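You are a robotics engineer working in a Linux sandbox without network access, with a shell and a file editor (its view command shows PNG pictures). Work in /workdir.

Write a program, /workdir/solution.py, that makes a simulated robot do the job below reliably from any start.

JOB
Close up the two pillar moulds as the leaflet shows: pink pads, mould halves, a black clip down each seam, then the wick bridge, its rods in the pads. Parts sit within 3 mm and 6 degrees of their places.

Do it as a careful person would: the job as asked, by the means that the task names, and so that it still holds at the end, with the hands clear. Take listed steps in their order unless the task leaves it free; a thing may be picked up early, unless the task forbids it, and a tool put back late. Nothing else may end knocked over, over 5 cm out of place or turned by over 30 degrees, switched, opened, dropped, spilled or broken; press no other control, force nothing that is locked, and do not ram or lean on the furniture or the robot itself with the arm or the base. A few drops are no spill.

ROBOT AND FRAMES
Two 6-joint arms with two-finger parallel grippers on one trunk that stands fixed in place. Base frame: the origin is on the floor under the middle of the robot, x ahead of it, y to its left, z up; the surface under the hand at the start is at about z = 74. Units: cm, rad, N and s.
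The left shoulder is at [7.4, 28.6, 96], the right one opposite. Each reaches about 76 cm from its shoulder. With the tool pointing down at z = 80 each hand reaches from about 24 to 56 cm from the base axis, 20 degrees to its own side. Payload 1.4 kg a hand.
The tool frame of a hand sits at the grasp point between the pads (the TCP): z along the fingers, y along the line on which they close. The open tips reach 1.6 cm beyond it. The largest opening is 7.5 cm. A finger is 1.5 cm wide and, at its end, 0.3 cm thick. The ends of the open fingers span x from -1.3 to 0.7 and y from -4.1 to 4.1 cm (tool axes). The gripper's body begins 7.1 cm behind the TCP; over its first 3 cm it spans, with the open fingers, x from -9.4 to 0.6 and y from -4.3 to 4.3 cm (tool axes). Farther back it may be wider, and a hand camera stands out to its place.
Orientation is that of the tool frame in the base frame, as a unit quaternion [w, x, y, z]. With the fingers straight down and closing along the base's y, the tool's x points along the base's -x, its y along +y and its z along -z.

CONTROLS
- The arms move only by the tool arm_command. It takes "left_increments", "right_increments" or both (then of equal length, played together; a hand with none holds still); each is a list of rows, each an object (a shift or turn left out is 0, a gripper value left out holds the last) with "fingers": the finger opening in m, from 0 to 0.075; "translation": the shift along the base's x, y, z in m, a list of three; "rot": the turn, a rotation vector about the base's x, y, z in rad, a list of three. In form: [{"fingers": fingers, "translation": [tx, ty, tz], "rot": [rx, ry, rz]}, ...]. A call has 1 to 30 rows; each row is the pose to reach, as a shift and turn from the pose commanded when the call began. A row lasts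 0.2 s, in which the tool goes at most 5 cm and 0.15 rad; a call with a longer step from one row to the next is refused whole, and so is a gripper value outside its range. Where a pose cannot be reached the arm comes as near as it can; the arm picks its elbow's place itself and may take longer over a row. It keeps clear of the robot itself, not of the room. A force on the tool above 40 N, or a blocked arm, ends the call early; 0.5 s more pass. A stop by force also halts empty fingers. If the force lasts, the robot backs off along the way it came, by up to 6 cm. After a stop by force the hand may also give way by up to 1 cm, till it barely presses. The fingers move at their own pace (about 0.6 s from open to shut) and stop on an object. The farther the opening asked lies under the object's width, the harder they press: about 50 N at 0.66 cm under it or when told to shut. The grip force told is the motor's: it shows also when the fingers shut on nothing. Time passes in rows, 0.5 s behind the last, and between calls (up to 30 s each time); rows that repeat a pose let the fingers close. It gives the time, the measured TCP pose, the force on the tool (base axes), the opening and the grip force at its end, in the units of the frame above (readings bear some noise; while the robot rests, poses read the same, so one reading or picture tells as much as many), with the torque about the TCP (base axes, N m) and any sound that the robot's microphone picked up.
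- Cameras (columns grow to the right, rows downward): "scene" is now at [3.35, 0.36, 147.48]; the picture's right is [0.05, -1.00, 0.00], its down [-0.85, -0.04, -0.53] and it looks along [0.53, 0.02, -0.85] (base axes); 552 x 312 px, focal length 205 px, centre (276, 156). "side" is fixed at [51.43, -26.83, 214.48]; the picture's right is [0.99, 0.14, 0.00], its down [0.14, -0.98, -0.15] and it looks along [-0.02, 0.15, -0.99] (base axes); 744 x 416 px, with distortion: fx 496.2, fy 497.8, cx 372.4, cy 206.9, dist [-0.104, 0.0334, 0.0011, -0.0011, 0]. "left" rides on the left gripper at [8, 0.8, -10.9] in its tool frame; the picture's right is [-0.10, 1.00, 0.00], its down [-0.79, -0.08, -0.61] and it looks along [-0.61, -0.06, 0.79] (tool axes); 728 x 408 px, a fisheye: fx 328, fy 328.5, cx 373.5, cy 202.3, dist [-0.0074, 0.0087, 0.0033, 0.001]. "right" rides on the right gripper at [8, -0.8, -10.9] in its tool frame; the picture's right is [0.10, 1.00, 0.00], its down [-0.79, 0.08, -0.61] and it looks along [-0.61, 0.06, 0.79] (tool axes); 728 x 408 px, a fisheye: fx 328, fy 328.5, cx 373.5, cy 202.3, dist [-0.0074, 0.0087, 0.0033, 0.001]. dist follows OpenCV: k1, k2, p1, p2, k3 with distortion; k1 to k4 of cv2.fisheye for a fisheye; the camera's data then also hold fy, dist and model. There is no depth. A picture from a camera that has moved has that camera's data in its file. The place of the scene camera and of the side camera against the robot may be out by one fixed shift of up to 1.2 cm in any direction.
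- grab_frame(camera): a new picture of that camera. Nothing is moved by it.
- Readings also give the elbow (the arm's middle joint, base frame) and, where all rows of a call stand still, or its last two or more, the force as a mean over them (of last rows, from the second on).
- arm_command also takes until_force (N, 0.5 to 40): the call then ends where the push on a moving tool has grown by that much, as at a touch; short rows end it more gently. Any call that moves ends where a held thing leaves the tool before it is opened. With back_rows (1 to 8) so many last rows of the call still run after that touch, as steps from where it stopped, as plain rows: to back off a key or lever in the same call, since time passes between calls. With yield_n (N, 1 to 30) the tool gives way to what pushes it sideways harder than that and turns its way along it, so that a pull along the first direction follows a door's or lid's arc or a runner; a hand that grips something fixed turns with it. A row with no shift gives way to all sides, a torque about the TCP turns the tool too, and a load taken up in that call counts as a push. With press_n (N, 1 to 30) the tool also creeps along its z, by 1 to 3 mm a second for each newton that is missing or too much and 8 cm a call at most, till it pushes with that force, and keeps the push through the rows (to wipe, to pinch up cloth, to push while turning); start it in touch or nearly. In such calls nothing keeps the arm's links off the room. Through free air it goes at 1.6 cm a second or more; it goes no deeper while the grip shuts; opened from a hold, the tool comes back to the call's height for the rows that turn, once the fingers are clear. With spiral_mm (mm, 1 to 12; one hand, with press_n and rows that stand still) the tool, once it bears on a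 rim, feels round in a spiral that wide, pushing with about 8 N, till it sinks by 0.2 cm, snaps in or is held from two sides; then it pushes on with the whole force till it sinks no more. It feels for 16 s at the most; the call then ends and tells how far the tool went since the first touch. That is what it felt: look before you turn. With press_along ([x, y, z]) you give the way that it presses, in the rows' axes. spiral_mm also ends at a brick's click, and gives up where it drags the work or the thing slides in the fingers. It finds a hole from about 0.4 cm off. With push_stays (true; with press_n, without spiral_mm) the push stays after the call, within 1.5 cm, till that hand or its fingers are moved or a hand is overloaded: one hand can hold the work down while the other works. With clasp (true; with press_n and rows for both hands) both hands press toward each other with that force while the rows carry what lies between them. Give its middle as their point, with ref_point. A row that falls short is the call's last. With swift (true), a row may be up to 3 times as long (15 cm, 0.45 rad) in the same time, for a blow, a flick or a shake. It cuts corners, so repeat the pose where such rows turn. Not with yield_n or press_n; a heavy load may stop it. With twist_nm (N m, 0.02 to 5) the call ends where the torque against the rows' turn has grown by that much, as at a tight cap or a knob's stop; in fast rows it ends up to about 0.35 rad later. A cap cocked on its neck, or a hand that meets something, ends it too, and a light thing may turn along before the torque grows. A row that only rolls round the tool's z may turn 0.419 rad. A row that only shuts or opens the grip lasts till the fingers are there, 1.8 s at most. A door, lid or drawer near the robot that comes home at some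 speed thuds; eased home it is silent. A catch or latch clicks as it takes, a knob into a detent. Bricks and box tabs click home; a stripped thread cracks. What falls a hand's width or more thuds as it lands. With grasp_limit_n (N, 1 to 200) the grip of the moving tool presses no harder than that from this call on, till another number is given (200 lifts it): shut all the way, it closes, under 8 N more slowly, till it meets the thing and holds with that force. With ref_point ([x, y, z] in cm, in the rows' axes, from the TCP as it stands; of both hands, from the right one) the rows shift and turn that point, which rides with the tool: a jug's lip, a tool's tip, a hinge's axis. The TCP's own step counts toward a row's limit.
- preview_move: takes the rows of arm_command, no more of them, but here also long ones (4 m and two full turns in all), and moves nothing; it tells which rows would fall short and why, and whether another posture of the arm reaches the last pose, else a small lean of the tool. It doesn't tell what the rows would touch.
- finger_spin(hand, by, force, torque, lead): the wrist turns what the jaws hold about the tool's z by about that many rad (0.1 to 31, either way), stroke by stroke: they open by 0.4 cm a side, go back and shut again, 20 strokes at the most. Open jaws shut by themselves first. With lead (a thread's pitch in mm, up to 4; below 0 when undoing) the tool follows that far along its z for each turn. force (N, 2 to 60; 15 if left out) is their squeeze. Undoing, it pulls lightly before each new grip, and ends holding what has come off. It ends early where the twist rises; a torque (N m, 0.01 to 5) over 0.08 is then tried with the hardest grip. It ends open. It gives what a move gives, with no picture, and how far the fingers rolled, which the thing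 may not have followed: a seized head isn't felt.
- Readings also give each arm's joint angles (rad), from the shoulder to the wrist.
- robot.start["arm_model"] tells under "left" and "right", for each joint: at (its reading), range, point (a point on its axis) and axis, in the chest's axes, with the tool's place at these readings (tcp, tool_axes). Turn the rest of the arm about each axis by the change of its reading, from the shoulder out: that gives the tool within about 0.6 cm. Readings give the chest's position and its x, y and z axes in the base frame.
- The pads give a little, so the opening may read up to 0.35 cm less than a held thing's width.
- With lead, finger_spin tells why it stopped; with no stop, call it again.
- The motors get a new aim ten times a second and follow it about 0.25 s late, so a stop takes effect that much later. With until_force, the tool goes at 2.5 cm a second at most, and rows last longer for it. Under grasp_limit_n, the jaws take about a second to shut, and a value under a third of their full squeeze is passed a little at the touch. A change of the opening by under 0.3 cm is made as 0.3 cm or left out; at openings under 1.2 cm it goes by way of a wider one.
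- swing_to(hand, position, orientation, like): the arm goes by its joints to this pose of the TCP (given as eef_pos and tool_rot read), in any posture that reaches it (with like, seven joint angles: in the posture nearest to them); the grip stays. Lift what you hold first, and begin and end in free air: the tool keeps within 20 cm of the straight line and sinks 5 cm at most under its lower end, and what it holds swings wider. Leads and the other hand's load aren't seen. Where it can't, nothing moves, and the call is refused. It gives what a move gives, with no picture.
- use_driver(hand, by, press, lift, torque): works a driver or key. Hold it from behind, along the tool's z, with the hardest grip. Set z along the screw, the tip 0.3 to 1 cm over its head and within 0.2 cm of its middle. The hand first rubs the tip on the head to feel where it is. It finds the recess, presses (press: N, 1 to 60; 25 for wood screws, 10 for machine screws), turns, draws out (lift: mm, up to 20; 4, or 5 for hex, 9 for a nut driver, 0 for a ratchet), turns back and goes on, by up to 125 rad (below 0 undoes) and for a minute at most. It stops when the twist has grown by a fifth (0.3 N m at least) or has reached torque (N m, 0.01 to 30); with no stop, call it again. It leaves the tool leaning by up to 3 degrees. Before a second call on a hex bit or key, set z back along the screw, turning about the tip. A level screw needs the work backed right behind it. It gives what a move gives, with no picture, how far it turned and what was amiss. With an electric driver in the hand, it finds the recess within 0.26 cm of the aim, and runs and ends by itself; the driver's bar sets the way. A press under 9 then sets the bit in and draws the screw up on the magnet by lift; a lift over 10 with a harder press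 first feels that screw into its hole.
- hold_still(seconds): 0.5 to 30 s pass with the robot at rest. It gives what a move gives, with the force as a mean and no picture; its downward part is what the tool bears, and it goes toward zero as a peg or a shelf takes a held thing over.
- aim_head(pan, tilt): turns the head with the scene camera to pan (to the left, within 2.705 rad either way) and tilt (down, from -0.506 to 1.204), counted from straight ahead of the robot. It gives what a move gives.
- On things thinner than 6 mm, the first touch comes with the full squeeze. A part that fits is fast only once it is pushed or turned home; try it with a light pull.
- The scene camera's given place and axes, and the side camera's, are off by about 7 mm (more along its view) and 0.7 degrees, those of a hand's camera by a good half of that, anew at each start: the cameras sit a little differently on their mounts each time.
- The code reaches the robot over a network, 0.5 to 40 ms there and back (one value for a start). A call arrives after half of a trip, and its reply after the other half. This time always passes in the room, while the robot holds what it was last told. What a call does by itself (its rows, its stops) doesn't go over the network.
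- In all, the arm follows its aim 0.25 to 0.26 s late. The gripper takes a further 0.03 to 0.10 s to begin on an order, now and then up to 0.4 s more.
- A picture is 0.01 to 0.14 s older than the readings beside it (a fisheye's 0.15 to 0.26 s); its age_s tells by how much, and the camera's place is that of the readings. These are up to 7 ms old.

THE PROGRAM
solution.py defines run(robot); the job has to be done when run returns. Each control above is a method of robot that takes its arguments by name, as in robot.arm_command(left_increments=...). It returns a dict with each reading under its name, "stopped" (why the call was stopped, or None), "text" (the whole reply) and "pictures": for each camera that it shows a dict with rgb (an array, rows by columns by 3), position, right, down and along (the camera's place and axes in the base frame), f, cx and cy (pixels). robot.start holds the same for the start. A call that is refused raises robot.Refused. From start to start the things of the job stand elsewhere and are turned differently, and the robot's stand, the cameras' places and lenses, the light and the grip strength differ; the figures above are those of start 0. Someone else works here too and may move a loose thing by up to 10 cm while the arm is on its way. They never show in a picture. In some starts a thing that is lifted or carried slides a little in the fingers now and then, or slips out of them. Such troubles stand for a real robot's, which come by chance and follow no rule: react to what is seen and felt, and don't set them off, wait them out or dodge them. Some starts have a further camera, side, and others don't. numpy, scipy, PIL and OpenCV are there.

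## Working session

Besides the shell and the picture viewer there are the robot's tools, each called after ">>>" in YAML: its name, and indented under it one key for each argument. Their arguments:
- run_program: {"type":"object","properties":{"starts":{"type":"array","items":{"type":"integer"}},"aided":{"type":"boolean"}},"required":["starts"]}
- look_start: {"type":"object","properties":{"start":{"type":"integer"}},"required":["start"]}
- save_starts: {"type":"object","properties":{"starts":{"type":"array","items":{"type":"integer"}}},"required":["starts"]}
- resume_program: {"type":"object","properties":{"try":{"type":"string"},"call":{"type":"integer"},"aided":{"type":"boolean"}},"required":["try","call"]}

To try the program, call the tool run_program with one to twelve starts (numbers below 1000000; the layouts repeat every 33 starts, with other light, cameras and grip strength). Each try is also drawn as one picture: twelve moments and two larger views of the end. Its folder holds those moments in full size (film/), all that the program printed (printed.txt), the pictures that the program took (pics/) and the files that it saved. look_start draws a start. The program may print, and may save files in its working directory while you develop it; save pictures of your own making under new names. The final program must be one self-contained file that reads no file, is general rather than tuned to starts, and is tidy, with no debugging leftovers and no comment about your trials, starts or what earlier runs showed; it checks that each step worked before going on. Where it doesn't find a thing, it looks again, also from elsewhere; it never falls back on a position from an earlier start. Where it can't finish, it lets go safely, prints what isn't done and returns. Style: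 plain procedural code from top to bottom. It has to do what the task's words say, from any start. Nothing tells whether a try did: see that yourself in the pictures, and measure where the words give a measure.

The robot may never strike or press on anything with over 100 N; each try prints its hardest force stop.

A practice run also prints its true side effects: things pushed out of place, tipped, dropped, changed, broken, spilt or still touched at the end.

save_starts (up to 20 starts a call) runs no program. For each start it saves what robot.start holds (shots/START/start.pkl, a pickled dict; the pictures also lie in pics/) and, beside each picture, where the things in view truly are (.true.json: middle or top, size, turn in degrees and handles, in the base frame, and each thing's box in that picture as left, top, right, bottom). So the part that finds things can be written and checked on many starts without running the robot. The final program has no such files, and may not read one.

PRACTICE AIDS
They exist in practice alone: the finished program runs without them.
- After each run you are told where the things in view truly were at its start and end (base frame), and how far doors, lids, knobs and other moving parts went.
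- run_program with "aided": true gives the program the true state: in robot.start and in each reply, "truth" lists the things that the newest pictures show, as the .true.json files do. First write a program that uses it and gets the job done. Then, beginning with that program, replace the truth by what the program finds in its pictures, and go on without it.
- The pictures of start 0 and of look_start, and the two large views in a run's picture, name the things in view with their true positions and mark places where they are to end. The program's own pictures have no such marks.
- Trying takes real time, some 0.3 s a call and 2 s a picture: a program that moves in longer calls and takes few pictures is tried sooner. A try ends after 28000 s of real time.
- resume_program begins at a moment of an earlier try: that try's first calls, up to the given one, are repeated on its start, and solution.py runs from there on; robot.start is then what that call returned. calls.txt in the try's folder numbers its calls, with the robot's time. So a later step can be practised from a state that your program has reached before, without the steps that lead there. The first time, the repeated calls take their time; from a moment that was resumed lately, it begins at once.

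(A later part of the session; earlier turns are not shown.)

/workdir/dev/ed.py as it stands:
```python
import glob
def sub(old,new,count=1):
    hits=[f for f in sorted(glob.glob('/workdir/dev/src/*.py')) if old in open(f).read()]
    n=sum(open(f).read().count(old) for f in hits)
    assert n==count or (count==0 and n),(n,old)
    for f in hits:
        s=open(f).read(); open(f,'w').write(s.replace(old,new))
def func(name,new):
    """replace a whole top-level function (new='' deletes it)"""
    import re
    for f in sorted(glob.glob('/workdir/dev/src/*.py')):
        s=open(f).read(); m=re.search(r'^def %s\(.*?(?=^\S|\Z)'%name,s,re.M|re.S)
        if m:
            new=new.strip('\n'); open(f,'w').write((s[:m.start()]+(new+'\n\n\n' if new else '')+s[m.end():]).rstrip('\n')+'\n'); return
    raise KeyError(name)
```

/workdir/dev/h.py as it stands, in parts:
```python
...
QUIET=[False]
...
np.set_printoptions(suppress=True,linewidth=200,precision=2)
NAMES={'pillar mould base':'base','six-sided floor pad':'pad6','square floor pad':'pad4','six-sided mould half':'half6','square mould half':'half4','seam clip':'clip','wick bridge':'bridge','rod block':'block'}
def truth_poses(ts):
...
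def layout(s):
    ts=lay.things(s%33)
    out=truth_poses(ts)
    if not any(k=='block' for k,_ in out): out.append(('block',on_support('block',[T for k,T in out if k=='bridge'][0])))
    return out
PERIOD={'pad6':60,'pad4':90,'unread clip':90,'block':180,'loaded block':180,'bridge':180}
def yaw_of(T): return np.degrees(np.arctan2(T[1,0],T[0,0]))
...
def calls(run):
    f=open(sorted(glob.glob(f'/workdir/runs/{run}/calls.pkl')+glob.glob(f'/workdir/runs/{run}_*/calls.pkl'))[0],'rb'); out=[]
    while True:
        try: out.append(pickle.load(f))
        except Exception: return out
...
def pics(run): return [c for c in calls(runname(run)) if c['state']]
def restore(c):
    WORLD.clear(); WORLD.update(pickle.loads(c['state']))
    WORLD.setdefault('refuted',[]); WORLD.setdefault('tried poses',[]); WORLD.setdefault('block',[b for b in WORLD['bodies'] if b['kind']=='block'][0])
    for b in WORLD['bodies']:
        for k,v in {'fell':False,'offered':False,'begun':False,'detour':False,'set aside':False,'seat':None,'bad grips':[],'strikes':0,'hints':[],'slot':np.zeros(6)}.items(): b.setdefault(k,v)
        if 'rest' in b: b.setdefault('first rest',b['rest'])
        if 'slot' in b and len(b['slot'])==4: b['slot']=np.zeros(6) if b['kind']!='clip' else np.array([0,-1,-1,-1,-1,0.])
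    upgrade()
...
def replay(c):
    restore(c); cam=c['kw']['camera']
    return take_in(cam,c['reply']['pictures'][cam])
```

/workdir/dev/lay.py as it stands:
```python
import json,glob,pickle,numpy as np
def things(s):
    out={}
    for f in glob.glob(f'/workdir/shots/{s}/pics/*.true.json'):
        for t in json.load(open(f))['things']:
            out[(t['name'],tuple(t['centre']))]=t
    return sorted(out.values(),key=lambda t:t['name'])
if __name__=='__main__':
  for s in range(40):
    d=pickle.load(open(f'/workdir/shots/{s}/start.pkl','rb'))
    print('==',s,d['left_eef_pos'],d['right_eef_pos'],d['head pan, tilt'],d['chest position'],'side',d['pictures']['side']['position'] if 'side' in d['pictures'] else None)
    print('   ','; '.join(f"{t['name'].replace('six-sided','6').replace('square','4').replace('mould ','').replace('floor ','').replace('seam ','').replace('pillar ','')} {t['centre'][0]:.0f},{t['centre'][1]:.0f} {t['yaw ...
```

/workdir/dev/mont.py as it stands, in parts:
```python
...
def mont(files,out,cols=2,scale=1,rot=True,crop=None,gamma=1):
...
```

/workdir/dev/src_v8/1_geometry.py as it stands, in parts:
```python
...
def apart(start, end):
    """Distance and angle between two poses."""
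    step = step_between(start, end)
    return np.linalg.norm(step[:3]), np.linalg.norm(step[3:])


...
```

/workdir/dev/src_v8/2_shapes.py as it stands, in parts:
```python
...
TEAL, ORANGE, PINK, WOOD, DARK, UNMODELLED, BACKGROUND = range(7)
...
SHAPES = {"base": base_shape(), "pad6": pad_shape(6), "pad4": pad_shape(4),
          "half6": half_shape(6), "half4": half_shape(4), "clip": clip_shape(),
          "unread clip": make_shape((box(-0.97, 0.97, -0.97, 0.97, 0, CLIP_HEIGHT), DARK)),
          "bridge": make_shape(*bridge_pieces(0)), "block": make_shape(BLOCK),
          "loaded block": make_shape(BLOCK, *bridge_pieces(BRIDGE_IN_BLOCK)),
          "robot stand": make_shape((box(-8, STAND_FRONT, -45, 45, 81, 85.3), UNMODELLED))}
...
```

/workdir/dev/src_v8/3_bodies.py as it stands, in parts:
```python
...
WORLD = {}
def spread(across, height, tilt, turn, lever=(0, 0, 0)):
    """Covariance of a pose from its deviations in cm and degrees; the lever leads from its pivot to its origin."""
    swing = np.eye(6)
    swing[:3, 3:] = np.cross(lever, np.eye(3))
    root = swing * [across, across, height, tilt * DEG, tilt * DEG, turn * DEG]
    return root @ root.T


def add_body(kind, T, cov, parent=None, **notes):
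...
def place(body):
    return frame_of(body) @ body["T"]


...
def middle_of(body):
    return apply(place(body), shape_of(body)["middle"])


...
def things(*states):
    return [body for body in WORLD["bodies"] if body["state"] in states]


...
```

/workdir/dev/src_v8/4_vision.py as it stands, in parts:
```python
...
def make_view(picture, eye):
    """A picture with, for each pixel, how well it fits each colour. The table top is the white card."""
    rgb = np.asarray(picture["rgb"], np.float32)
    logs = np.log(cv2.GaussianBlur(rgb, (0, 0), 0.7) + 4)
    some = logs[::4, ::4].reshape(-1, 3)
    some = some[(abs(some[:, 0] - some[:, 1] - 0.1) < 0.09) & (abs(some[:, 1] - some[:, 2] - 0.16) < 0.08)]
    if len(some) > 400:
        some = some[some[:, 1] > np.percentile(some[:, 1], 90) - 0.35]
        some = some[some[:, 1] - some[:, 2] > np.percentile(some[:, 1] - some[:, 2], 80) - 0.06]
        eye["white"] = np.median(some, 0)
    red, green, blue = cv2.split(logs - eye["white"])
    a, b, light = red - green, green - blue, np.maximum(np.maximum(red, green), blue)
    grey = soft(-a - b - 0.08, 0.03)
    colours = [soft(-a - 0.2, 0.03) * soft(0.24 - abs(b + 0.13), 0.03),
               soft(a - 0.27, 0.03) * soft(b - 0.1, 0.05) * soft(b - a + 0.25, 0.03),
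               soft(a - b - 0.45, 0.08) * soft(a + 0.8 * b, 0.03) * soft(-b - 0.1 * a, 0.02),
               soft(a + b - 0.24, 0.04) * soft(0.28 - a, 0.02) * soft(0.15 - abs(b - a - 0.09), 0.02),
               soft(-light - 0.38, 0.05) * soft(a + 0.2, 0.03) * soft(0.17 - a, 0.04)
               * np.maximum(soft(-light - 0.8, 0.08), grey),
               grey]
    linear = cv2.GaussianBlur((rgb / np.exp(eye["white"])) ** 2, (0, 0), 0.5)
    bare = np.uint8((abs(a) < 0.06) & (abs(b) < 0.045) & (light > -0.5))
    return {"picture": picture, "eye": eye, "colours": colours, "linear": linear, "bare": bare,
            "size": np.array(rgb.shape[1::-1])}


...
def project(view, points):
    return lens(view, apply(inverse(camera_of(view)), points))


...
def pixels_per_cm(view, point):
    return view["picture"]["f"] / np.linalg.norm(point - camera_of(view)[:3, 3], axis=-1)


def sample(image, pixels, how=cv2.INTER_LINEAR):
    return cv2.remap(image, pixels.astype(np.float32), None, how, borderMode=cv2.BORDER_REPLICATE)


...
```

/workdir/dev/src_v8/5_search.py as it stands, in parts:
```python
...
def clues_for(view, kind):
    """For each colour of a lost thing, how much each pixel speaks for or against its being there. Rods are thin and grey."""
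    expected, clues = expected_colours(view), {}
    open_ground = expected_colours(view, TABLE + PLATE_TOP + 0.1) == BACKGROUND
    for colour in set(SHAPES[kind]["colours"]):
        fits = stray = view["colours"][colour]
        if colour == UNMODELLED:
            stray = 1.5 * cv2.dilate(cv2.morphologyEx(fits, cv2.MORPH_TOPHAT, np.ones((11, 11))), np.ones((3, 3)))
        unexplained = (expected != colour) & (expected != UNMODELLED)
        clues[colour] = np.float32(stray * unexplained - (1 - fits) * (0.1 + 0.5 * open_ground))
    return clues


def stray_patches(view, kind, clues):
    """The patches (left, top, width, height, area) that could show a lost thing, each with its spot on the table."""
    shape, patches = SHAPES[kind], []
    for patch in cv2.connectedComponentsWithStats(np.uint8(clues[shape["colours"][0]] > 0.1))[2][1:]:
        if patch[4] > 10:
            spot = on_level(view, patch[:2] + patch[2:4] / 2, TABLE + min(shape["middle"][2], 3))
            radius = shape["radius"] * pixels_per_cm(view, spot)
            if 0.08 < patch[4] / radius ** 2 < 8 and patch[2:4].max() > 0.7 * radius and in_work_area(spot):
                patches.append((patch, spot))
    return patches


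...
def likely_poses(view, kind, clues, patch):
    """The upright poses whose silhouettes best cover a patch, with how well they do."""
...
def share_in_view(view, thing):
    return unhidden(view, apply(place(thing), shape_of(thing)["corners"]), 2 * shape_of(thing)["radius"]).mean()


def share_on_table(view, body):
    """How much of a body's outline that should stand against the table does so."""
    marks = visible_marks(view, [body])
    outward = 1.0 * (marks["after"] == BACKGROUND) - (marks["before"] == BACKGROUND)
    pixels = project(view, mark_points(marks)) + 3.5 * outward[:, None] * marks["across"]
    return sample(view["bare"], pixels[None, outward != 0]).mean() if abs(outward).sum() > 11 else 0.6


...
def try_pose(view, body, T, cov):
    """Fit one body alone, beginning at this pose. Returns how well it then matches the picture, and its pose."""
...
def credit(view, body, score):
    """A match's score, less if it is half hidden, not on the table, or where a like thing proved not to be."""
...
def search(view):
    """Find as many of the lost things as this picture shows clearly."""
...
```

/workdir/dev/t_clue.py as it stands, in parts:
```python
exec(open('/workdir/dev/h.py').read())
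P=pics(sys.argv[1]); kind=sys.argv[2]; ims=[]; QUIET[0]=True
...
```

View /workdir/v/a.png

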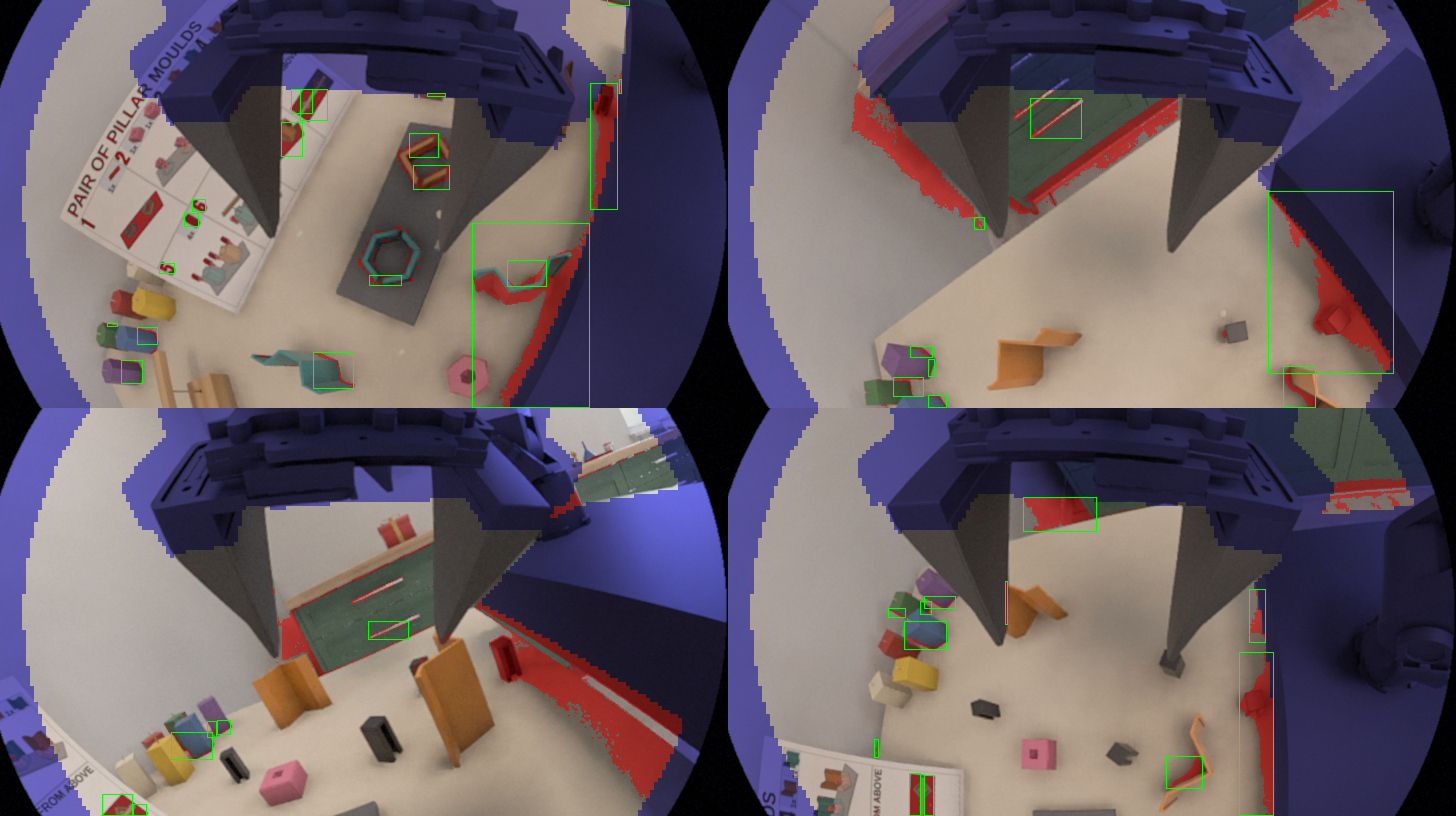

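```bash
cd /workdir/dev; export OMP_NUM_THREADS=1; sed -n 140,268p src/4_vision.py; cat > t_abl.py <<'E'
exec(open('/workdir/dev/h.py').read())
P=pics(sys.argv[1]); QUIET[0]=True; ims=[]
spot=np.array(eval(sys.argv[2]))
for i in map(int,sys.argv[3:]):
    view=replay(P[i]); rgb=np.float32(view['picture']['rgb'])
    logs=np.log(cv2.GaussianBlur(rgb,(0,0),0.7)+4); r,g,b_=cv2.split(logs-view['eye']['white'])
    a,b,l=r-g,g-b_,np.maximum(np.maximum(r,g),b_)
    c=project(view,spot); grid=c+np.stack(np.meshgrid(np.arange(50,-50,-1/3),np.arange(50,-50,-1/3)),-1)
    f=lambda x,lo,hi: cv2.applyColorMap(np.uint8(np.clip((sample(x,grid)-lo)/(hi-lo),0,1)*255),cv2.COLORMAP_JET)
    ims+=[np.uint8(255*(sample(rgb,grid)[:,:,::-1]/255)**0.6),f(a+b,-0.3,0.3),f(l,-2,0),f(view['colours'][DARK],0,1)]
mont(ims,'/workdir/v/a.png',4,1,False)
E
python t_abl.py 018:11 "[18.4,-28.8,76]" 17 18 19 21
```

```text
    rows = rows[in_picture(view, lens(view, rows[:, 3:6]))
                & (np.linalg.norm(np.cross(unit(rows[:, 3:6]), rows[:, 6:9]), axis=1) > 0.25)]
    points, along = rows[:, 3:6], rows[:, 6:9]
    rays, distance, pixels = unit(points), np.linalg.norm(points, axis=1), lens(view, points)
    sideways = unit(np.cross(rays, along)) / focal
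    beside = np.concatenate([unit(rays + sideways * offset) for offset in (-2.2, -0.3, 0.3, 2.2)])
    depth, colour, normal = cast(view, beside)
    depth, colour, normal = depth.reshape(4, -1), colour.reshape(4, -1), normal.reshape(4, -1, 3)
    outline = colour[1] != colour[2]
    alone = (abs(normal[0] - normal[1]).sum(1) < 0.1) & (abs(normal[3] - normal[2]).sum(1) < 0.1)
    crease = alone & ((normal[1] * normal[2]).sum(1) < 0.9)
    usable = ((abs(np.minimum(depth[1], depth[2]) - distance) < 0.2 + distance / focal) & (outline | crease)
              & (colour[0] == colour[1]) & (colour[3] == colour[2]) & (colour != UNMODELLED).all(0))
    across = unit((lens(view, points + along * 0.01) - pixels)[:, ::-1] * [1, -1])
    across *= np.sign((across * (lens(view, rays + sideways) - pixels)).sum(1))[:, None]
    return pick_rows({"local": rows[:, :3], "edge": rows[:, 9].astype(int), "owner": rows[:, 10].astype(int),
                      "across": across, "before": colour[1], "after": colour[2], "outline": outline,
                      "noise": np.hypot(np.where(alone & outline, 0.3, 0.5), 0.015 * focal / distance)}, usable)


def mark_points(marks):
    points = np.zeros_like(marks["local"])
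    for number in set(marks["owner"]):
        own = marks["owner"] == number
        points[own] = apply(place(WORLD["bodies"][number]), marks["local"][own])
    return points


def pixel_motion(view, marks, bodies):
    """The marks' pixels, and how they move when each of these bodies is nudged."""
    points = mark_points(marks)
    pixels = project(view, points)
    slope = np.stack([(project(view, points + 1e-3 * axis) - pixels) * 1e3 for axis in (X, Y, Z)], 2)
    motion = np.zeros((len(points), 2, 6 * len(bodies)))
    for column, body in enumerate(bodies):
        riders = np.array([rides_on(other, body) for other in WORLD["bodies"]])
        share = riders[marks["owner"]].astype(float) - (body is view["eye"])
        moved, axes = share != 0, frame_of(body)[:3, :3]
        shift = slope[moved] * share[moved, None, None]
        turn = np.cross((points[moved] - place(body)[:3, 3])[:, None], shift)
        motion[moved, :, 6 * column:6 * column + 6] = np.concatenate([shift @ axes, turn @ axes], 2)
    return pixels, motion


def find_edges(view, marks, pixels, reach):
    """For each mark, how far across it lies the nearest strong edge of the right colours, and if any does."""
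    reach = np.broadcast_to(reach, len(pixels))[:, None]
    steps = np.arange(-np.ceil(reach.max()) - 2.5, np.ceil(reach.max()) + 2.6, 0.5)
    line = pixels[:, None] + steps[:, None] * marks["across"][:, None]
    along = marks["across"][:, None, ::-1] * [0.7, -0.7]
    profile = sum(sample(view["linear"], line + side * along, cv2.INTER_CUBIC) for side in (-1, 1)) / 2
    level = np.sqrt(np.maximum((profile[:, 5:-3] + profile[:, 3:-5]).sum(2) / 6, 0.02))
    change = np.linalg.norm(profile[:, 5:-3] - profile[:, 3:-5], axis=2)
    both_sides, one_side = 1, 0
    for own, other, beside in ((marks["before"], marks["after"], line[:, :-8]), (marks["after"], marks["before"], line[:, 8:])):
        fit, bare = sample_colours(view, np.where(own == BACKGROUND, other, own), beside), own[:, None] == BACKGROUND
        both_sides, one_side = both_sides * np.where(bare, 1 - fit, fit), np.maximum(one_side, fit * ~bare)
    gate, steps, rows = np.maximum(both_sides, 0.4 * one_side * (reach < 4)), steps[4:-4], np.arange(len(pixels))
    peak = (change >= np.roll(change, 1, 1)) & (change > np.roll(change, -1, 1)) & (abs(steps) <= reach)
    score = change / level * gate * (gate > 0.2) * peak * np.exp(-0.7 * (steps / reach) ** 2)
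    best = score.argmax(1).clip(1, len(steps) - 2)
    low, top, high = change[rows, best - 1], change[rows, best], change[rows, best + 1]
    offset = steps[best] + 0.25 * (low - high) / np.minimum(low - 2 * top + high, -1e-6)
    found = (score[rows, best] > 0.045) & (marks["outline"] | (reach[:, 0] < 4))
    return np.where(found, offset, 0), found


def rough_fit(view, marks, body):
    """Try many poses of one body within its uncertainty and keep the one whose outlines part the colours best."""
    pixels, motion = pixel_motion(view, marks, [body])
    rows = np.flatnonzero(marks["outline"] & motion.any((1, 2)))
    if len(rows) < 12:
        return
    rows = rows[::1 + len(rows) // 300]
    marks, pixels = pick_rows(marks, rows), pixels[rows]
    root = np.linalg.cholesky(cov_of([body]) + body.get("unsteady", 0))
    motion = (motion[rows] @ root).astype(np.float32)
    blur = np.median(np.linalg.norm(motion, axis=(1, 2)))
    colour = np.minimum(marks["before"], marks["after"])
    inward = (marks["across"] * np.where(marks["after"] == colour, 1, -1)[:, None])[:, None]
    weight = np.bincount(marks["owner"])[marks["owner"]] ** -0.5
    dice, best, scatter, width = np.random.default_rng(0), np.zeros(6), np.eye(6) * 1.5, blur / 3
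    while width > 1.2:
        tries = np.r_[[best], dice.multivariate_normal(best, scatter, 700)]
        spots = pixels[:, None] + (motion @ tries.T.astype(np.float32)).transpose(0, 2, 1)
        depth = inward * dice.uniform(1.5, 1.5 + width, (len(rows), 1, 1))
        parted = sample_colours(view, colour, spots + depth) * (1 - sample_colours(view, colour, spots - depth))
        score = weight @ parted / weight.sum() - 0.003 * (tries ** 2).sum(1)
        good = tries[np.argsort(-score)[:25]]
        best, scatter, width = good[0], 0.7 * np.cov(good.T) + 0.05 * scatter, width * 0.6
    body["T"] = nudged(body["T"], root @ best)


def fine_fit(view, marks, bodies, expected, cov, reaches):
    """Move the bodies till the marks lie on the picture's edges. Returns their new covariance."""
    if not len(marks["owner"]):
        return cov
    prior = np.linalg.inv(cov)
    share = np.minimum(1, 2 / np.bincount(marks["edge"])[marks["edge"]])
    for most in reaches:
        pixels, motion = pixel_motion(view, marks, bodies)
        slope = (motion * marks["across"][:, :, None]).sum(1)
        reach = np.clip(3 * np.sqrt(((slope @ cov) * slope).sum(1)), 2, most)
        offset, found = find_edges(view, marks, pixels, reach)
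        pull = prior @ np.concatenate([step_between(body["T"], T) for body, T in zip(bodies, expected)])
        noise, left = np.maximum(marks["noise"], reach / 7), offset
        for tolerance in (0.7, 0.4, 0.3):
            weight = found * share / noise ** 2 / (1 + (left / (tolerance * reach)) ** 2) ** 2
            information = prior + slope.T @ (slope * weight[:, None])
            step = np.linalg.solve(information, pull + slope.T @ (weight * offset))
            left = offset - slope @ step
        for body, own in zip(bodies, step.reshape(-1, 6)):
            body["T"] = nudged(body["T"], own)
    cov = np.linalg.inv(information)
    return (cov + cov.T) / 2


def grade(view, marks, bodies):
    """Note for each body how many outline marks are in view and what share of its marks lie on edges."""
    good = np.zeros(len(marks["owner"]))
    if len(good):
        offset, found = find_edges(view, marks, project(view, mark_points(marks)), 2.5)
        good = found * np.exp(-0.5 * (offset / (0.6 + marks["noise"])) ** 2)
    for body in bodies:
        own = marks["owner"] == body["number"]
        outline, creases = good[own & marks["outline"]], good[own & ~marks["outline"]]
        body["seen"], body["creases"] = len(outline), creases.sum() / (len(creases) + 5)
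        body["agrees"] = max((outline.sum() + share * creases.sum()) / max(len(outline) + share * len(creases), 1)
                             for share in (0, 0.5))
```

View /workdir/v/a.png

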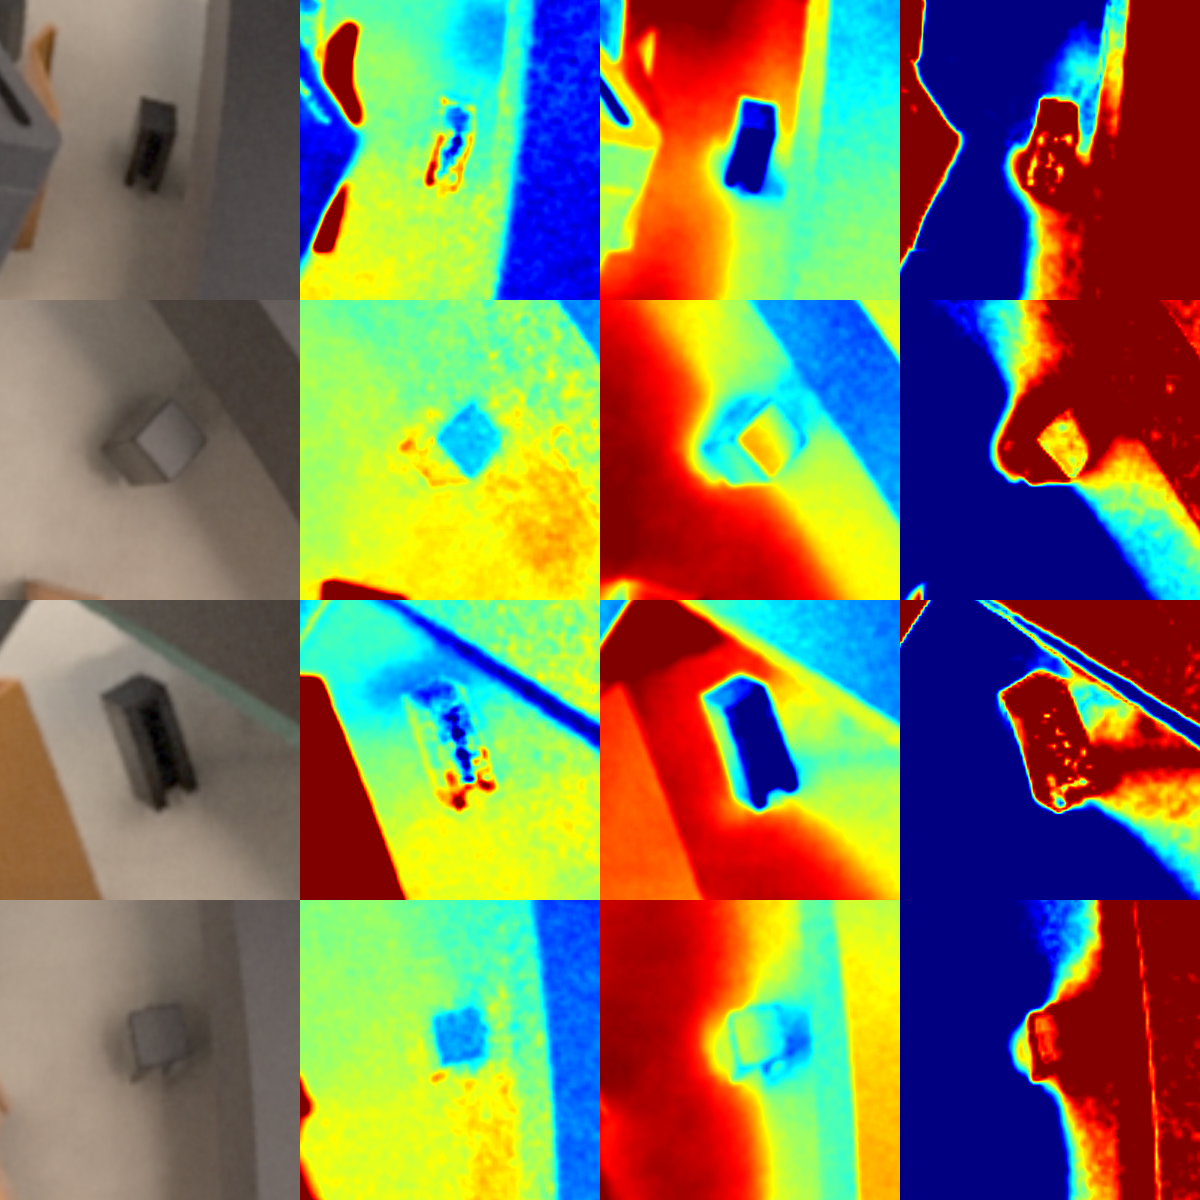

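```bash
cd /workdir/dev; export OMP_NUM_THREADS=1; python - <<'E'
exec(open('/workdir/dev/h.py').read())
import os
runs=sorted(os.listdir('/workdir/runs'))
for s in range(33):
    near=[(k,T[:2,3].round().tolist()) for k,T in layout(s) if T[0,3]<22.5]
    if near: print(s,near,[r.replace('_start',':') for r in runs if r[:3]>='012' and r[:3]!='017' and int(r.split('start')[1])%33==s])
E
cat > t_clip.py <<'E'
"""recall and false finds of the clip search in hand pictures"""
exec(open('/workdir/dev/h.py').read())
QUIET[0]=True; stats={True:[0,0],False:[0,0]}; false=[]; n=0
for run in sys.argv[1:]:
    P=pics(run)
    for i,c in list(enumerate(P))[:150]:
        restore(c); cam=c['kw']['camera']; eye=WORLD['eyes'][cam]
        if i+1>=len(P): break
        clips=[b for b in things('loose') if b['kind'].endswith('clip')]
        tr=[T for k,T in truth_poses(c['reply'].get('truth',[])) if k=='clip' and T[2,3]<74.3]
        if not any(T[0,3]<22.5 for T in tr) and i%6: continue
        s0=search; search=lambda v:[]; r0=reconsider; reconsider=lambda *a:None
        view=replay(c); search=s0
        for b in WORLD['bodies']:
            if b['kind'].endswith('clip') and b['state'] in('loose','lost'): b.update(state='lost',kind='unread clip',fell=False,T=np.eye(4))
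            elif b['state']=='lost': b['fell']=True
        add_body('unread clip',np.eye(4),np.eye(6),state='lost'); WORLD['refuted']=[]
        probe=add_body('unread clip',np.eye(4),np.eye(6),state='lost',fell=True); vis=[]
        for T in tr:
            probe['T']=T
            if share_in_view(view,probe)>0.9 and (pixels_per_cm(view,T[:3,3])>7 or cam=='scene'): vis.append(T)
        f=search(view); n+=1
        for T in vis:
            st=stats[bool(T[0,3]<22.5)]; st[1]+=1; ok=any(apart(place(b),T)[0]<2.5 for b in f); st[0]+=ok
            if not ok and T[0,3]<22.5: print(run,i,end='; ')
        allc=[np.array(t['centre']) for t in c['reply'].get('truth',[]) if t['name']=='seam clip']+[T[:3,3]+[0,0,2] for k,T in layout(int(run.split(':')[1])) if k=='clip']
        false+=[(run,i,middle_of(b).round().tolist()) for b in f if not any(np.linalg.norm(middle_of(b)-t)<3 for t in allc)]
print('\npics',n,'near',stats[True],'far',stats[False],'false',false)
E
```

```text
5 [('clip', [22.0, -28.0])] ['016:5']
11 [('clip', [18.0, -29.0]), ('half6', [22.0, -1.0])] ['012:11', '016:11', '018:11']
22 [('clip', [21.0, -12.0])] ['013:22', '014:22', '016:22']
29 [('half6', [20.0, -2.0])] ['013:29', '014:62']
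30 [('clip', [22.0, -28.0])] ['013:30']
```

```bash
cd /workdir/dev; export OMP_NUM_THREADS=1; (time python t_clip.py 012:11 018:11 016:5 > /tmp/a1.txt 2>&1) 2>&1 | grep real & python t_clip.py 013:22 016:22 013:30 016:33 > /tmp/a2.txt 2>&1; wait; cat /tmp/a1.txt /tmp/a2.txt
```

```text
real	5m19.580s
012:11 32; 012:11 33; 012:11 34; 012:11 35; 012:11 55; 012:11 68; 012:11 69; 012:11 70; 012:11 71; 012:11 87; 012:11 88; 012:11 89; 012:11 90; 018:11 18; 018:11 19; 018:11 20; 018:11 21; 018:11 26; 018:11 28; 018:11 29; 018:11 30; 018:11 68; 018:11 84; 018:11 90; 018:11 128; 018:11 129; 018:11 130; 018:11 131; 
pics 370 near [16, 44] far [281, 299] false []
013:22 0; 013:22 42; 013:22 54; 013:22 55; 013:22 84; 013:22 87; 013:22 88; 013:22 89; 013:22 92; 013:22 135; 013:22 136; 013:22 137; 013:22 138; 013:22 139; 013:22 140; 013:22 141; 013:22 142; 013:22 143; 013:22 144; 016:22 0; 016:22 6; 016:22 15; 016:22 27; 016:22 28; 016:22 29; 016:22 30; 016:22 32; 016:22 33; 016:22 34; 016:22 36; 016:22 37; 016:22 39; 016:22 40; 016:22 41; 016:22 42; 016:22 43; 016:22 49; 016:22 61; 016:22 82; 016:22 84; 016:22 94; 016:22 98; 013:30 75; 013:30 76; 013:30 77; 013:30 78; 013:30 79; 013:30 80; 013:30 81; 013:30 82; 013:30 83; 013:30 84; 013:30 88; 
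pics 404 near [57, 110] far [254, 266] false []
```

```bash
cd /workdir/dev; export OMP_NUM_THREADS=1; python - <<'E'
from ed import *
sub('''    return {"picture": picture, "eye": eye, "colours": colours, "linear": linear, "bare": bare,
''','''    darker_than_around = cv2.morphologyEx(light, cv2.MORPH_BLACKHAT, np.ones((51, 51))) > 0.3
    shade = (abs(a + b - 0.03) < 0.13) & (abs(a - b) < 0.12) & (light < -0.3) & ~darker_than_around
    return {"picture": picture, "eye": eye, "colours": colours, "linear": linear, "bare": bare, "shade": shade,
''')
sub('''fits = stray = view["colours"][colour]
''','''fits = stray = view["colours"][colour] * ~view["shade"]
''')
sub('''    return sample(view["bare"], pixels[None, outward != 0]).mean()''','''    return sample(view["bare"] | view["shade"], pixels[None, outward != 0]).mean()''')
E
python t_clue.py 018:11 "unread clip" 17 18 19 21 | awk '$NF>0.3'
```

```text
18 [ 15. -29.  76.] cover 0.51 fit 0.29 55 0.23 0.51 [ 17.01 -29.07  74.  ] backdrop 0.48 inview 1.00 credit 0.37
18 [ 15. -29.  76.] cover 0.50 fit 0.38 42 0.35 0.33 [ 18.71 -29.06  74.  ] backdrop 0.63 inview 1.00 credit 0.42
19 [ 17. -17.  76.] cover 0.25 fit 0.51 56 0.51 0.17 [ 17.84 -30.62  74.  ] backdrop 0.48 inview 1.00 credit 0.42
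21 [ 18. -26.  76.] cover 0.56 fit 0.29 17 0.28 0.36 [ 17.49 -28.33  74.  ] backdrop 0.31 inview 1.00 credit 0.37
21 [ 18. -26.  76.] cover 0.55 fit 0.40 18 0.40 0.40 [ 18.   -29.24  74.  ] backdrop 0.39 inview 1.00 credit 0.45
```

View /workdir/v/a.png

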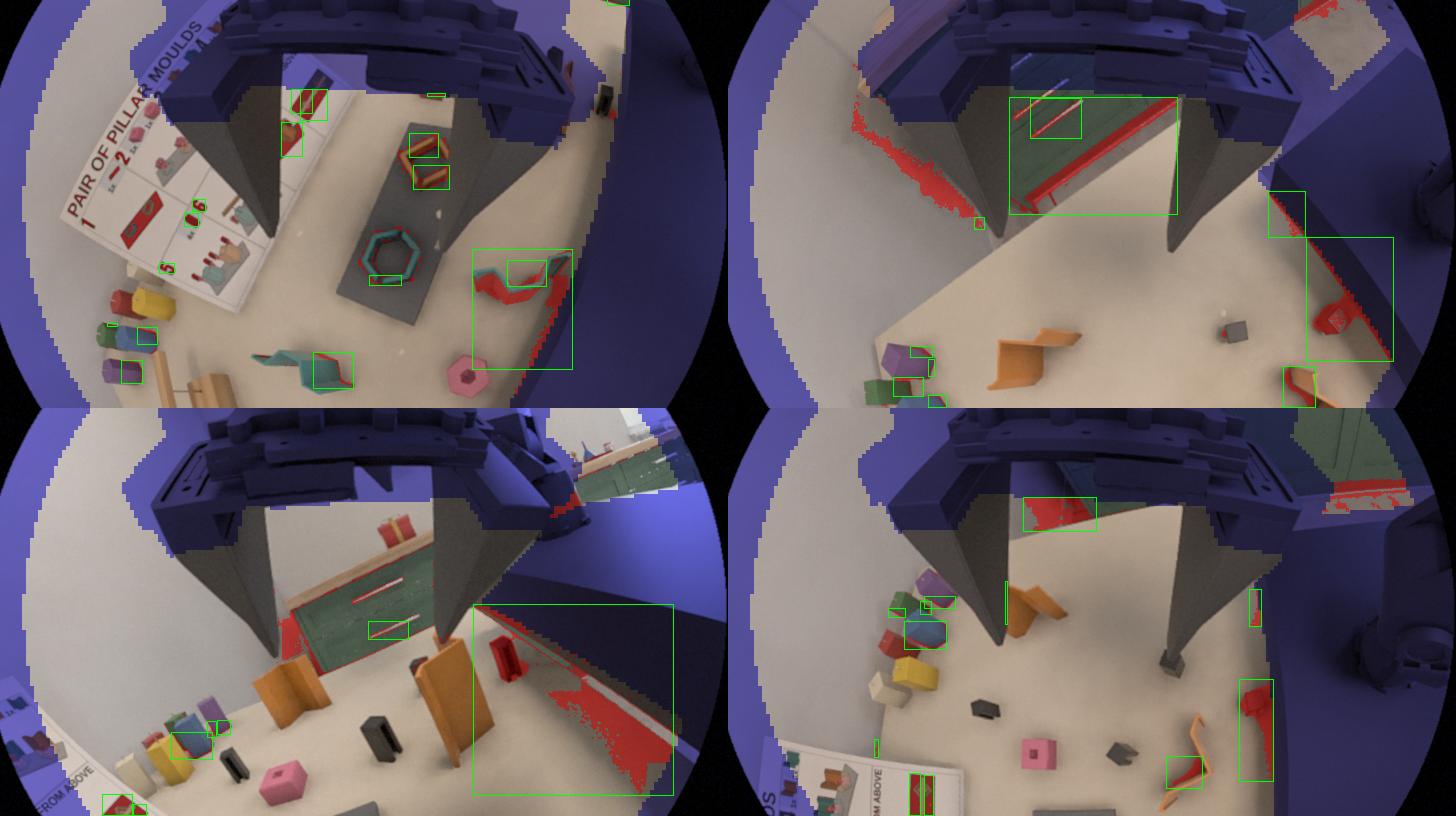

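```bash
cd /workdir/dev; export OMP_NUM_THREADS=1; python - <<'E'
from ed import *
sub('''    shade = (abs(a + b - 0.03) < 0.13) & (abs(a - b) < 0.12) & (light < -0.3) & ~darker_than_around
''','''    shade = (abs(a + b - 0.05) < 0.15) & (abs(a - b) < 0.2) & (light < -0.3) & ~darker_than_around
''')
sub('''    shape, patches = SHAPES[kind], []
    for patch in cv2.connectedComponentsWithStats(np.uint8(clues[shape["colours"][0]] > 0.1))[2][1:]:
''','''    shape, patches = SHAPES[kind], []
    stray = np.uint8(clues[shape["colours"][0]] > 0.1)
    if kind == "unread clip" and view["eye"] is not WORLD["eyes"]["scene"]:
        stray = cv2.morphologyEx(stray, cv2.MORPH_OPEN, np.ones((7, 7)))
    for patch in cv2.connectedComponentsWithStats(stray)[2][1:]:
''')
E
sed -i 's/and i%6: continue/and i%12 or i%2: continue/' t_clip.py
python t_clip.py 012:11 018:11 016:5 > /tmp/a1.txt 2>&1 & python t_clip.py 013:22 016:22 013:30 016:33 > /tmp/a2.txt 2>&1; wait; cat /tmp/a1.txt /tmp/a2.txt
```

```text
012:11 32; 012:11 34; 012:11 68; 012:11 70; 012:11 88; 018:11 18; 018:11 30; 018:11 68; 018:11 84; 018:11 90; 018:11 128; 018:11 130; 
pics 187 near [13, 25] far [148, 156] false []
013:22 0; 013:22 84; 013:22 88; 013:22 92; 013:22 136; 013:22 138; 013:22 140; 013:22 142; 013:22 144; 016:22 0; 016:22 6; 016:22 82; 016:22 84; 016:22 94; 016:22 98; 013:30 88; 013:30 90; 
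pics 203 near [42, 59] far [137, 141] false []
```

```bash
cd /workdir/dev; export OMP_NUM_THREADS=1; cat > t_clip2.py <<'E'
exec(open('/workdir/dev/h.py').read())
QUIET[0]=True; ims=[]; reconsider=lambda *a:None; s0=search
for arg in sys.argv[1:]:
    run,l=arg.split('='); P=pics(run)
    for i in map(int,l.split(',')):
        c=P[i]; search=lambda v:[]; view=replay(c)
        T0=min([T for k,T in truth_poses(c['reply'].get('truth',[])) if k=='clip'],key=lambda T:T[0,3])
        for b in WORLD['bodies']:
            if b['kind'].endswith('clip') and b['state'] in('loose','lost'): b.update(state='lost',kind='unread clip',fell=False,T=np.eye(4)); body=b
        kind='unread clip'; cl=clues_for(view,kind); body['state']='loose'; best=(-1,'')
        for p,spot in stray_patches(view,kind,cl):
            for cover,T in likely_poses(view,kind,cl,p):
                if apart(T,T0)[0]<4:
                    fit,_=try_pose(view,body,T,spread(0.5,0.03,0.1,6)); cr=credit(view,body,0.65*fit+0.35*min(cover,1))[0]
                    best=max(best,(cr,'cover %.2f fit %.2f seen %d back %.2f inview %.2f'%(cover,fit,body['seen'],share_on_table(view,body),share_in_view(view,body))))
        print(run,i,round(best[0],2),best[1])
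        grid=project(view,T0[:3,3]+2*Z)+np.stack(np.meshgrid(np.arange(60,-60,-1/1.5),np.arange(60,-60,-1/1.5)),-1)
        im=np.uint8(255*(sample(np.float32(view['picture']['rgb']),grid)[:,:,::-1]/255)**0.6); im2=im.copy(); im2[sample(cl[DARK],grid)>0.1,2]=255
        ims+=[im,im2]
mont(ims,'/workdir/v/a.png',8,1,False)
E
python t_clip2.py 012:11=32,68,88 018:11=18,30,68,84,90,128 013:22=84,92,136,140 016:22=6,82,94
```

```text
012:11 32 0.76 cover 0.89 fit 0.69 seen 56 back 0.89 inview 1.00
012:11 68 -1 
012:11 88 0.67 cover 0.80 fit 0.61 seen 24 back 0.46 inview 1.00
018:11 18 0.38 cover 0.67 fit 0.22 seen 56 back 0.46 inview 1.00
018:11 30 -1 
018:11 68 0.22 cover 1.41 fit 0.14 seen 46 back 0.02 inview 0.75
018:11 84 0.63 cover 0.73 fit 0.63 seen 56 back 0.43 inview 1.00
018:11 90 0.68 cover 0.48 fit 1.03 seen 56 back 0.25 inview 1.00
018:11 128 0.66 cover 0.85 fit 0.68 seen 56 back 0.93 inview 1.00
013:22 84 0.66 cover 0.63 fit 0.81 seen 12 back 0.60 inview 0.88
013:22 92 -1 
013:22 136 -1 
013:22 140 -1 
016:22 6 0.68 cover 0.58 fit 0.80 seen 10 back 0.60 inview 0.88
016:22 82 -1 
016:22 94 -1 
```

View /workdir/v/a.png

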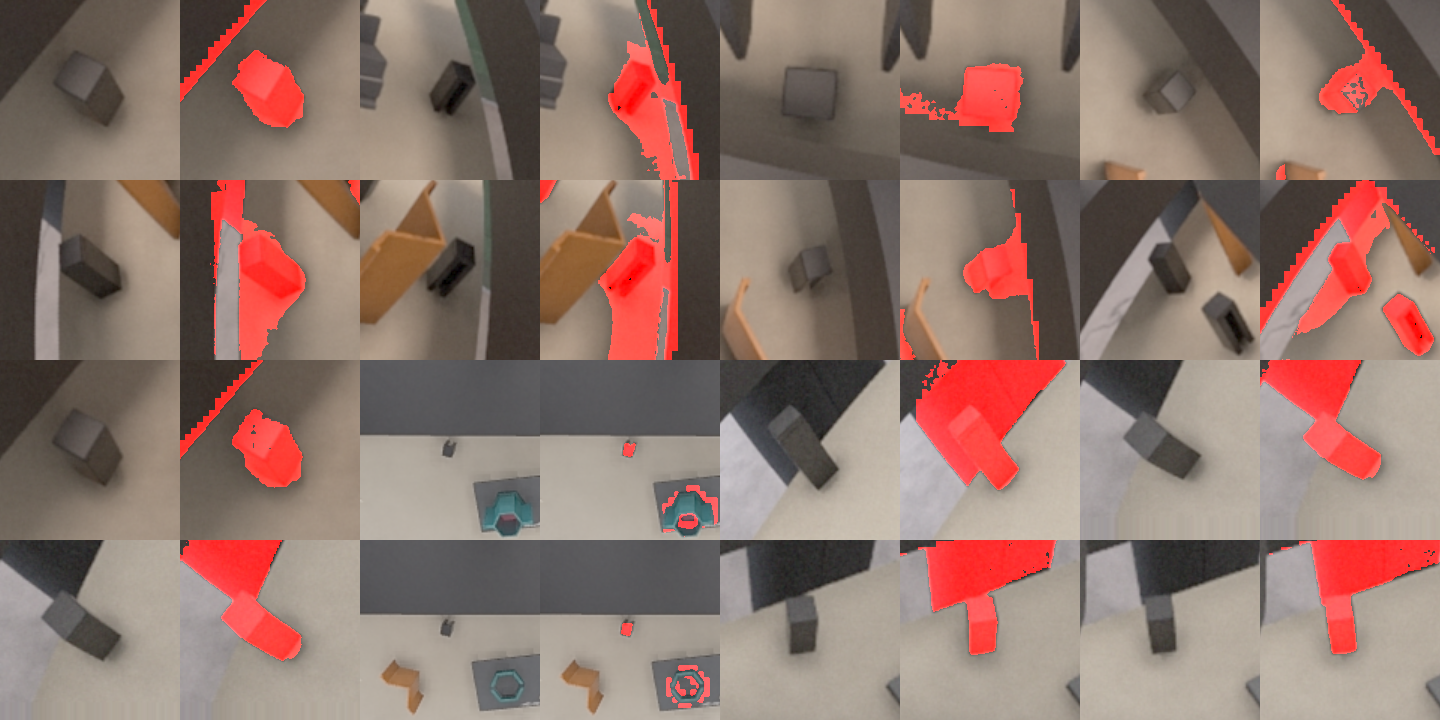

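```bash
cd /workdir/dev; export OMP_NUM_THREADS=1; grep -v "search\|cover\|reconsider\|stripe\|hole\|JOB\|nearby" /workdir/runs/018_start11/trace.txt | awk '{n=substr($1,2)+0; if(n>545)print}' | cut -c1-140 | head -50; python - <<'E'
import sys; sys.path.insert(0,'/workdir/dev')
import lay,numpy as np
for t in lay.things(11):
    if 'clip' not in t['name'] and 'half' not in t['name']: print(t['name'],np.round(t['centre']),t.get('size'),t['foot_top_z'])
xs=[]
for s in range(33):
    ts=lay.things(s)
    lf=[t for t in ts if 'leaflet' in t['name']]; pil=[t for t in ts if 'candle' in t['name'] or ('pillar' in t['name'] and 'base' not in t['name'])]
    parts=[t for t in ts if any(w in t['name'] for w in ('clip','half','pad','bridge'))]
    xs.append((s,[round(t['centre'][0]) for t in lf],round(min(t['centre'][0] for t in pil)) if pil else None,round(max(t['centre'][0] for t in parts)),round(max(abs(t['centre'][1]) for t in parts))))
print(xs)
E
cat mv.py
```

```text
[641 p240 t1580] SETBACK no clip is to be seen 
[828 p304 t2230] SETBACK no clip is to be seen 
[879 p323 t2406] plan unread clip loose left tilt -28 extra 0.0 cost inf direct inf pick inf seat 0.92 None
[879 p323 t2406] SETBACK no grip reaches it 
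[1050 p384 t2958] SETBACK no clip is to be seen 
[1188 p433 t3392] SETBACK no clip is to be seen 
[1248 p455 t3588] forget unread clip 20
[1248 p455 t3588] SETBACK something has been moved 
[1432 p513 t4209] SETBACK no clip is to be seen 
[1610 p574 t4805] SETBACK no clip is to be seen 
[1793 p638 t5389] SETBACK no clip is to be seen 
[1992 p705 t6060] SETBACK no clip is to be seen 
[2047 p723 t6251] forget unread clip 20
[2181 p769 t6694] SETBACK no clip is to be seen 
[2313 p815 t7070] SETBACK no clip is to be seen 
[2521 p879 t7744] SETBACK no clip is to be seen 
[2582 p897 t7935] forget unread clip 20
[2742 p949 t8487] SETBACK no clip is to be seen 
[2875 p992 t8916] forget unread clip 20
[2875 p992 t8916] SETBACK something has been moved 
[2964 p1019 t9186] SETBACK no clip is to be seen 
[3017 p1037 t9351] forget unread clip 20
[3143 p1077 t9765] SETBACK no clip is to be seen 
[3315 p1141 t10311] SETBACK no clip is to be seen 
[3536 p1214 t11051] SETBACK no clip is to be seen 
[3582 p1230 t11191] plan unread clip loose left tilt -28 extra 0.0 cost inf direct inf pick inf seat 1.09 None
[3582 p1230 t11191] SETBACK no grip reaches it 
[3585 p1231 t11198] 
[3585 p1231 t11198] END cpu 3270.88233401
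leaflet [65.  2. 87.] [42.0, 19.3, 26.5] [74.0, 100.5]
pillar mould base [37. -3. 75.] [27.0, 11.0, 2.4] [74.0, 76.4]
rod block [43. 38. 76.] [17.6, 5.6, 4.0] [74.0, 78.0]
six-sided floor pad [24. 19. 75.] [5.0, 4.3, 2.5] [74.0, 76.5]
square floor pad [ 44. -24.  75.] [5.5, 5.5, 2.5] [74.0, 76.5]
wick bridge [44. 38. 80.] [24.8, 1.6, 10.3] [74.6, 84.9]
yellow square pillar [ 69. -34.  78.] [5.7, 5.7, 7.2] [74.0, 81.2]
[(0, [], None, 70, 44), (1, [], None, 76, 56), (2, [], None, 60, 36), (3, [], None, 64, 54), (4, [], None, 73, 48), (5, [71], None, 54, 46), (6, [], None, 62, 47), (7, [], None, 73, 52), (8, [], None, 71, 49), (9, [], None, 52, 55), (10, [76], 74, 63, 41), (11, [65], 69, 53, 44), (12, [], None, 62, 46), (13, [], None, 64, 57), (14, [69], None, 53, 42), (15, [], None, 59, 50), (16, [77], None, 62, 60), (17, [], None, 67, 45), (18, [], None, 61, 46), (19, [], None, 64, 44), (20, [], None, 55, 49), (21, [], None, 65, 40), (22, [], None, 56, 44), (23, [], None, 60, 41), (24, [], None, 63, 45), (25, [], None, 68, 54), (26, [], None, 60, 41), (27, [], None, 63, 49), (28, [74], None, 58, 44), (29, [74], None, 64, 42), (30, [], None, 55, 42), (31, [], None, 61, 56), (32, [], None, 66, 41)]
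"""mv.py RUN:start name : changes of the true place of things with this name"""
exec(open('/workdir/dev/h.py').read())
seen=[]
for c in calls(runname(sys.argv[1])):
    if c['name']!='grab_frame': continue
    if len(sys.argv)>3 and not int(sys.argv[3])<=c['n']<=int(sys.argv[4]): continue
    for t in c['reply'].get('truth',[]):
        if sys.argv[2] in t['name']:
            v=np.r_[t['centre'],t['yaw']/10,t['tilt']/10]
            if not any(np.linalg.norm(v-s)<.5 for s in seen): seen.append(v); print(c['n'],c['kw']['camera'],t['centre'],t['yaw'],t['tilt'])
```

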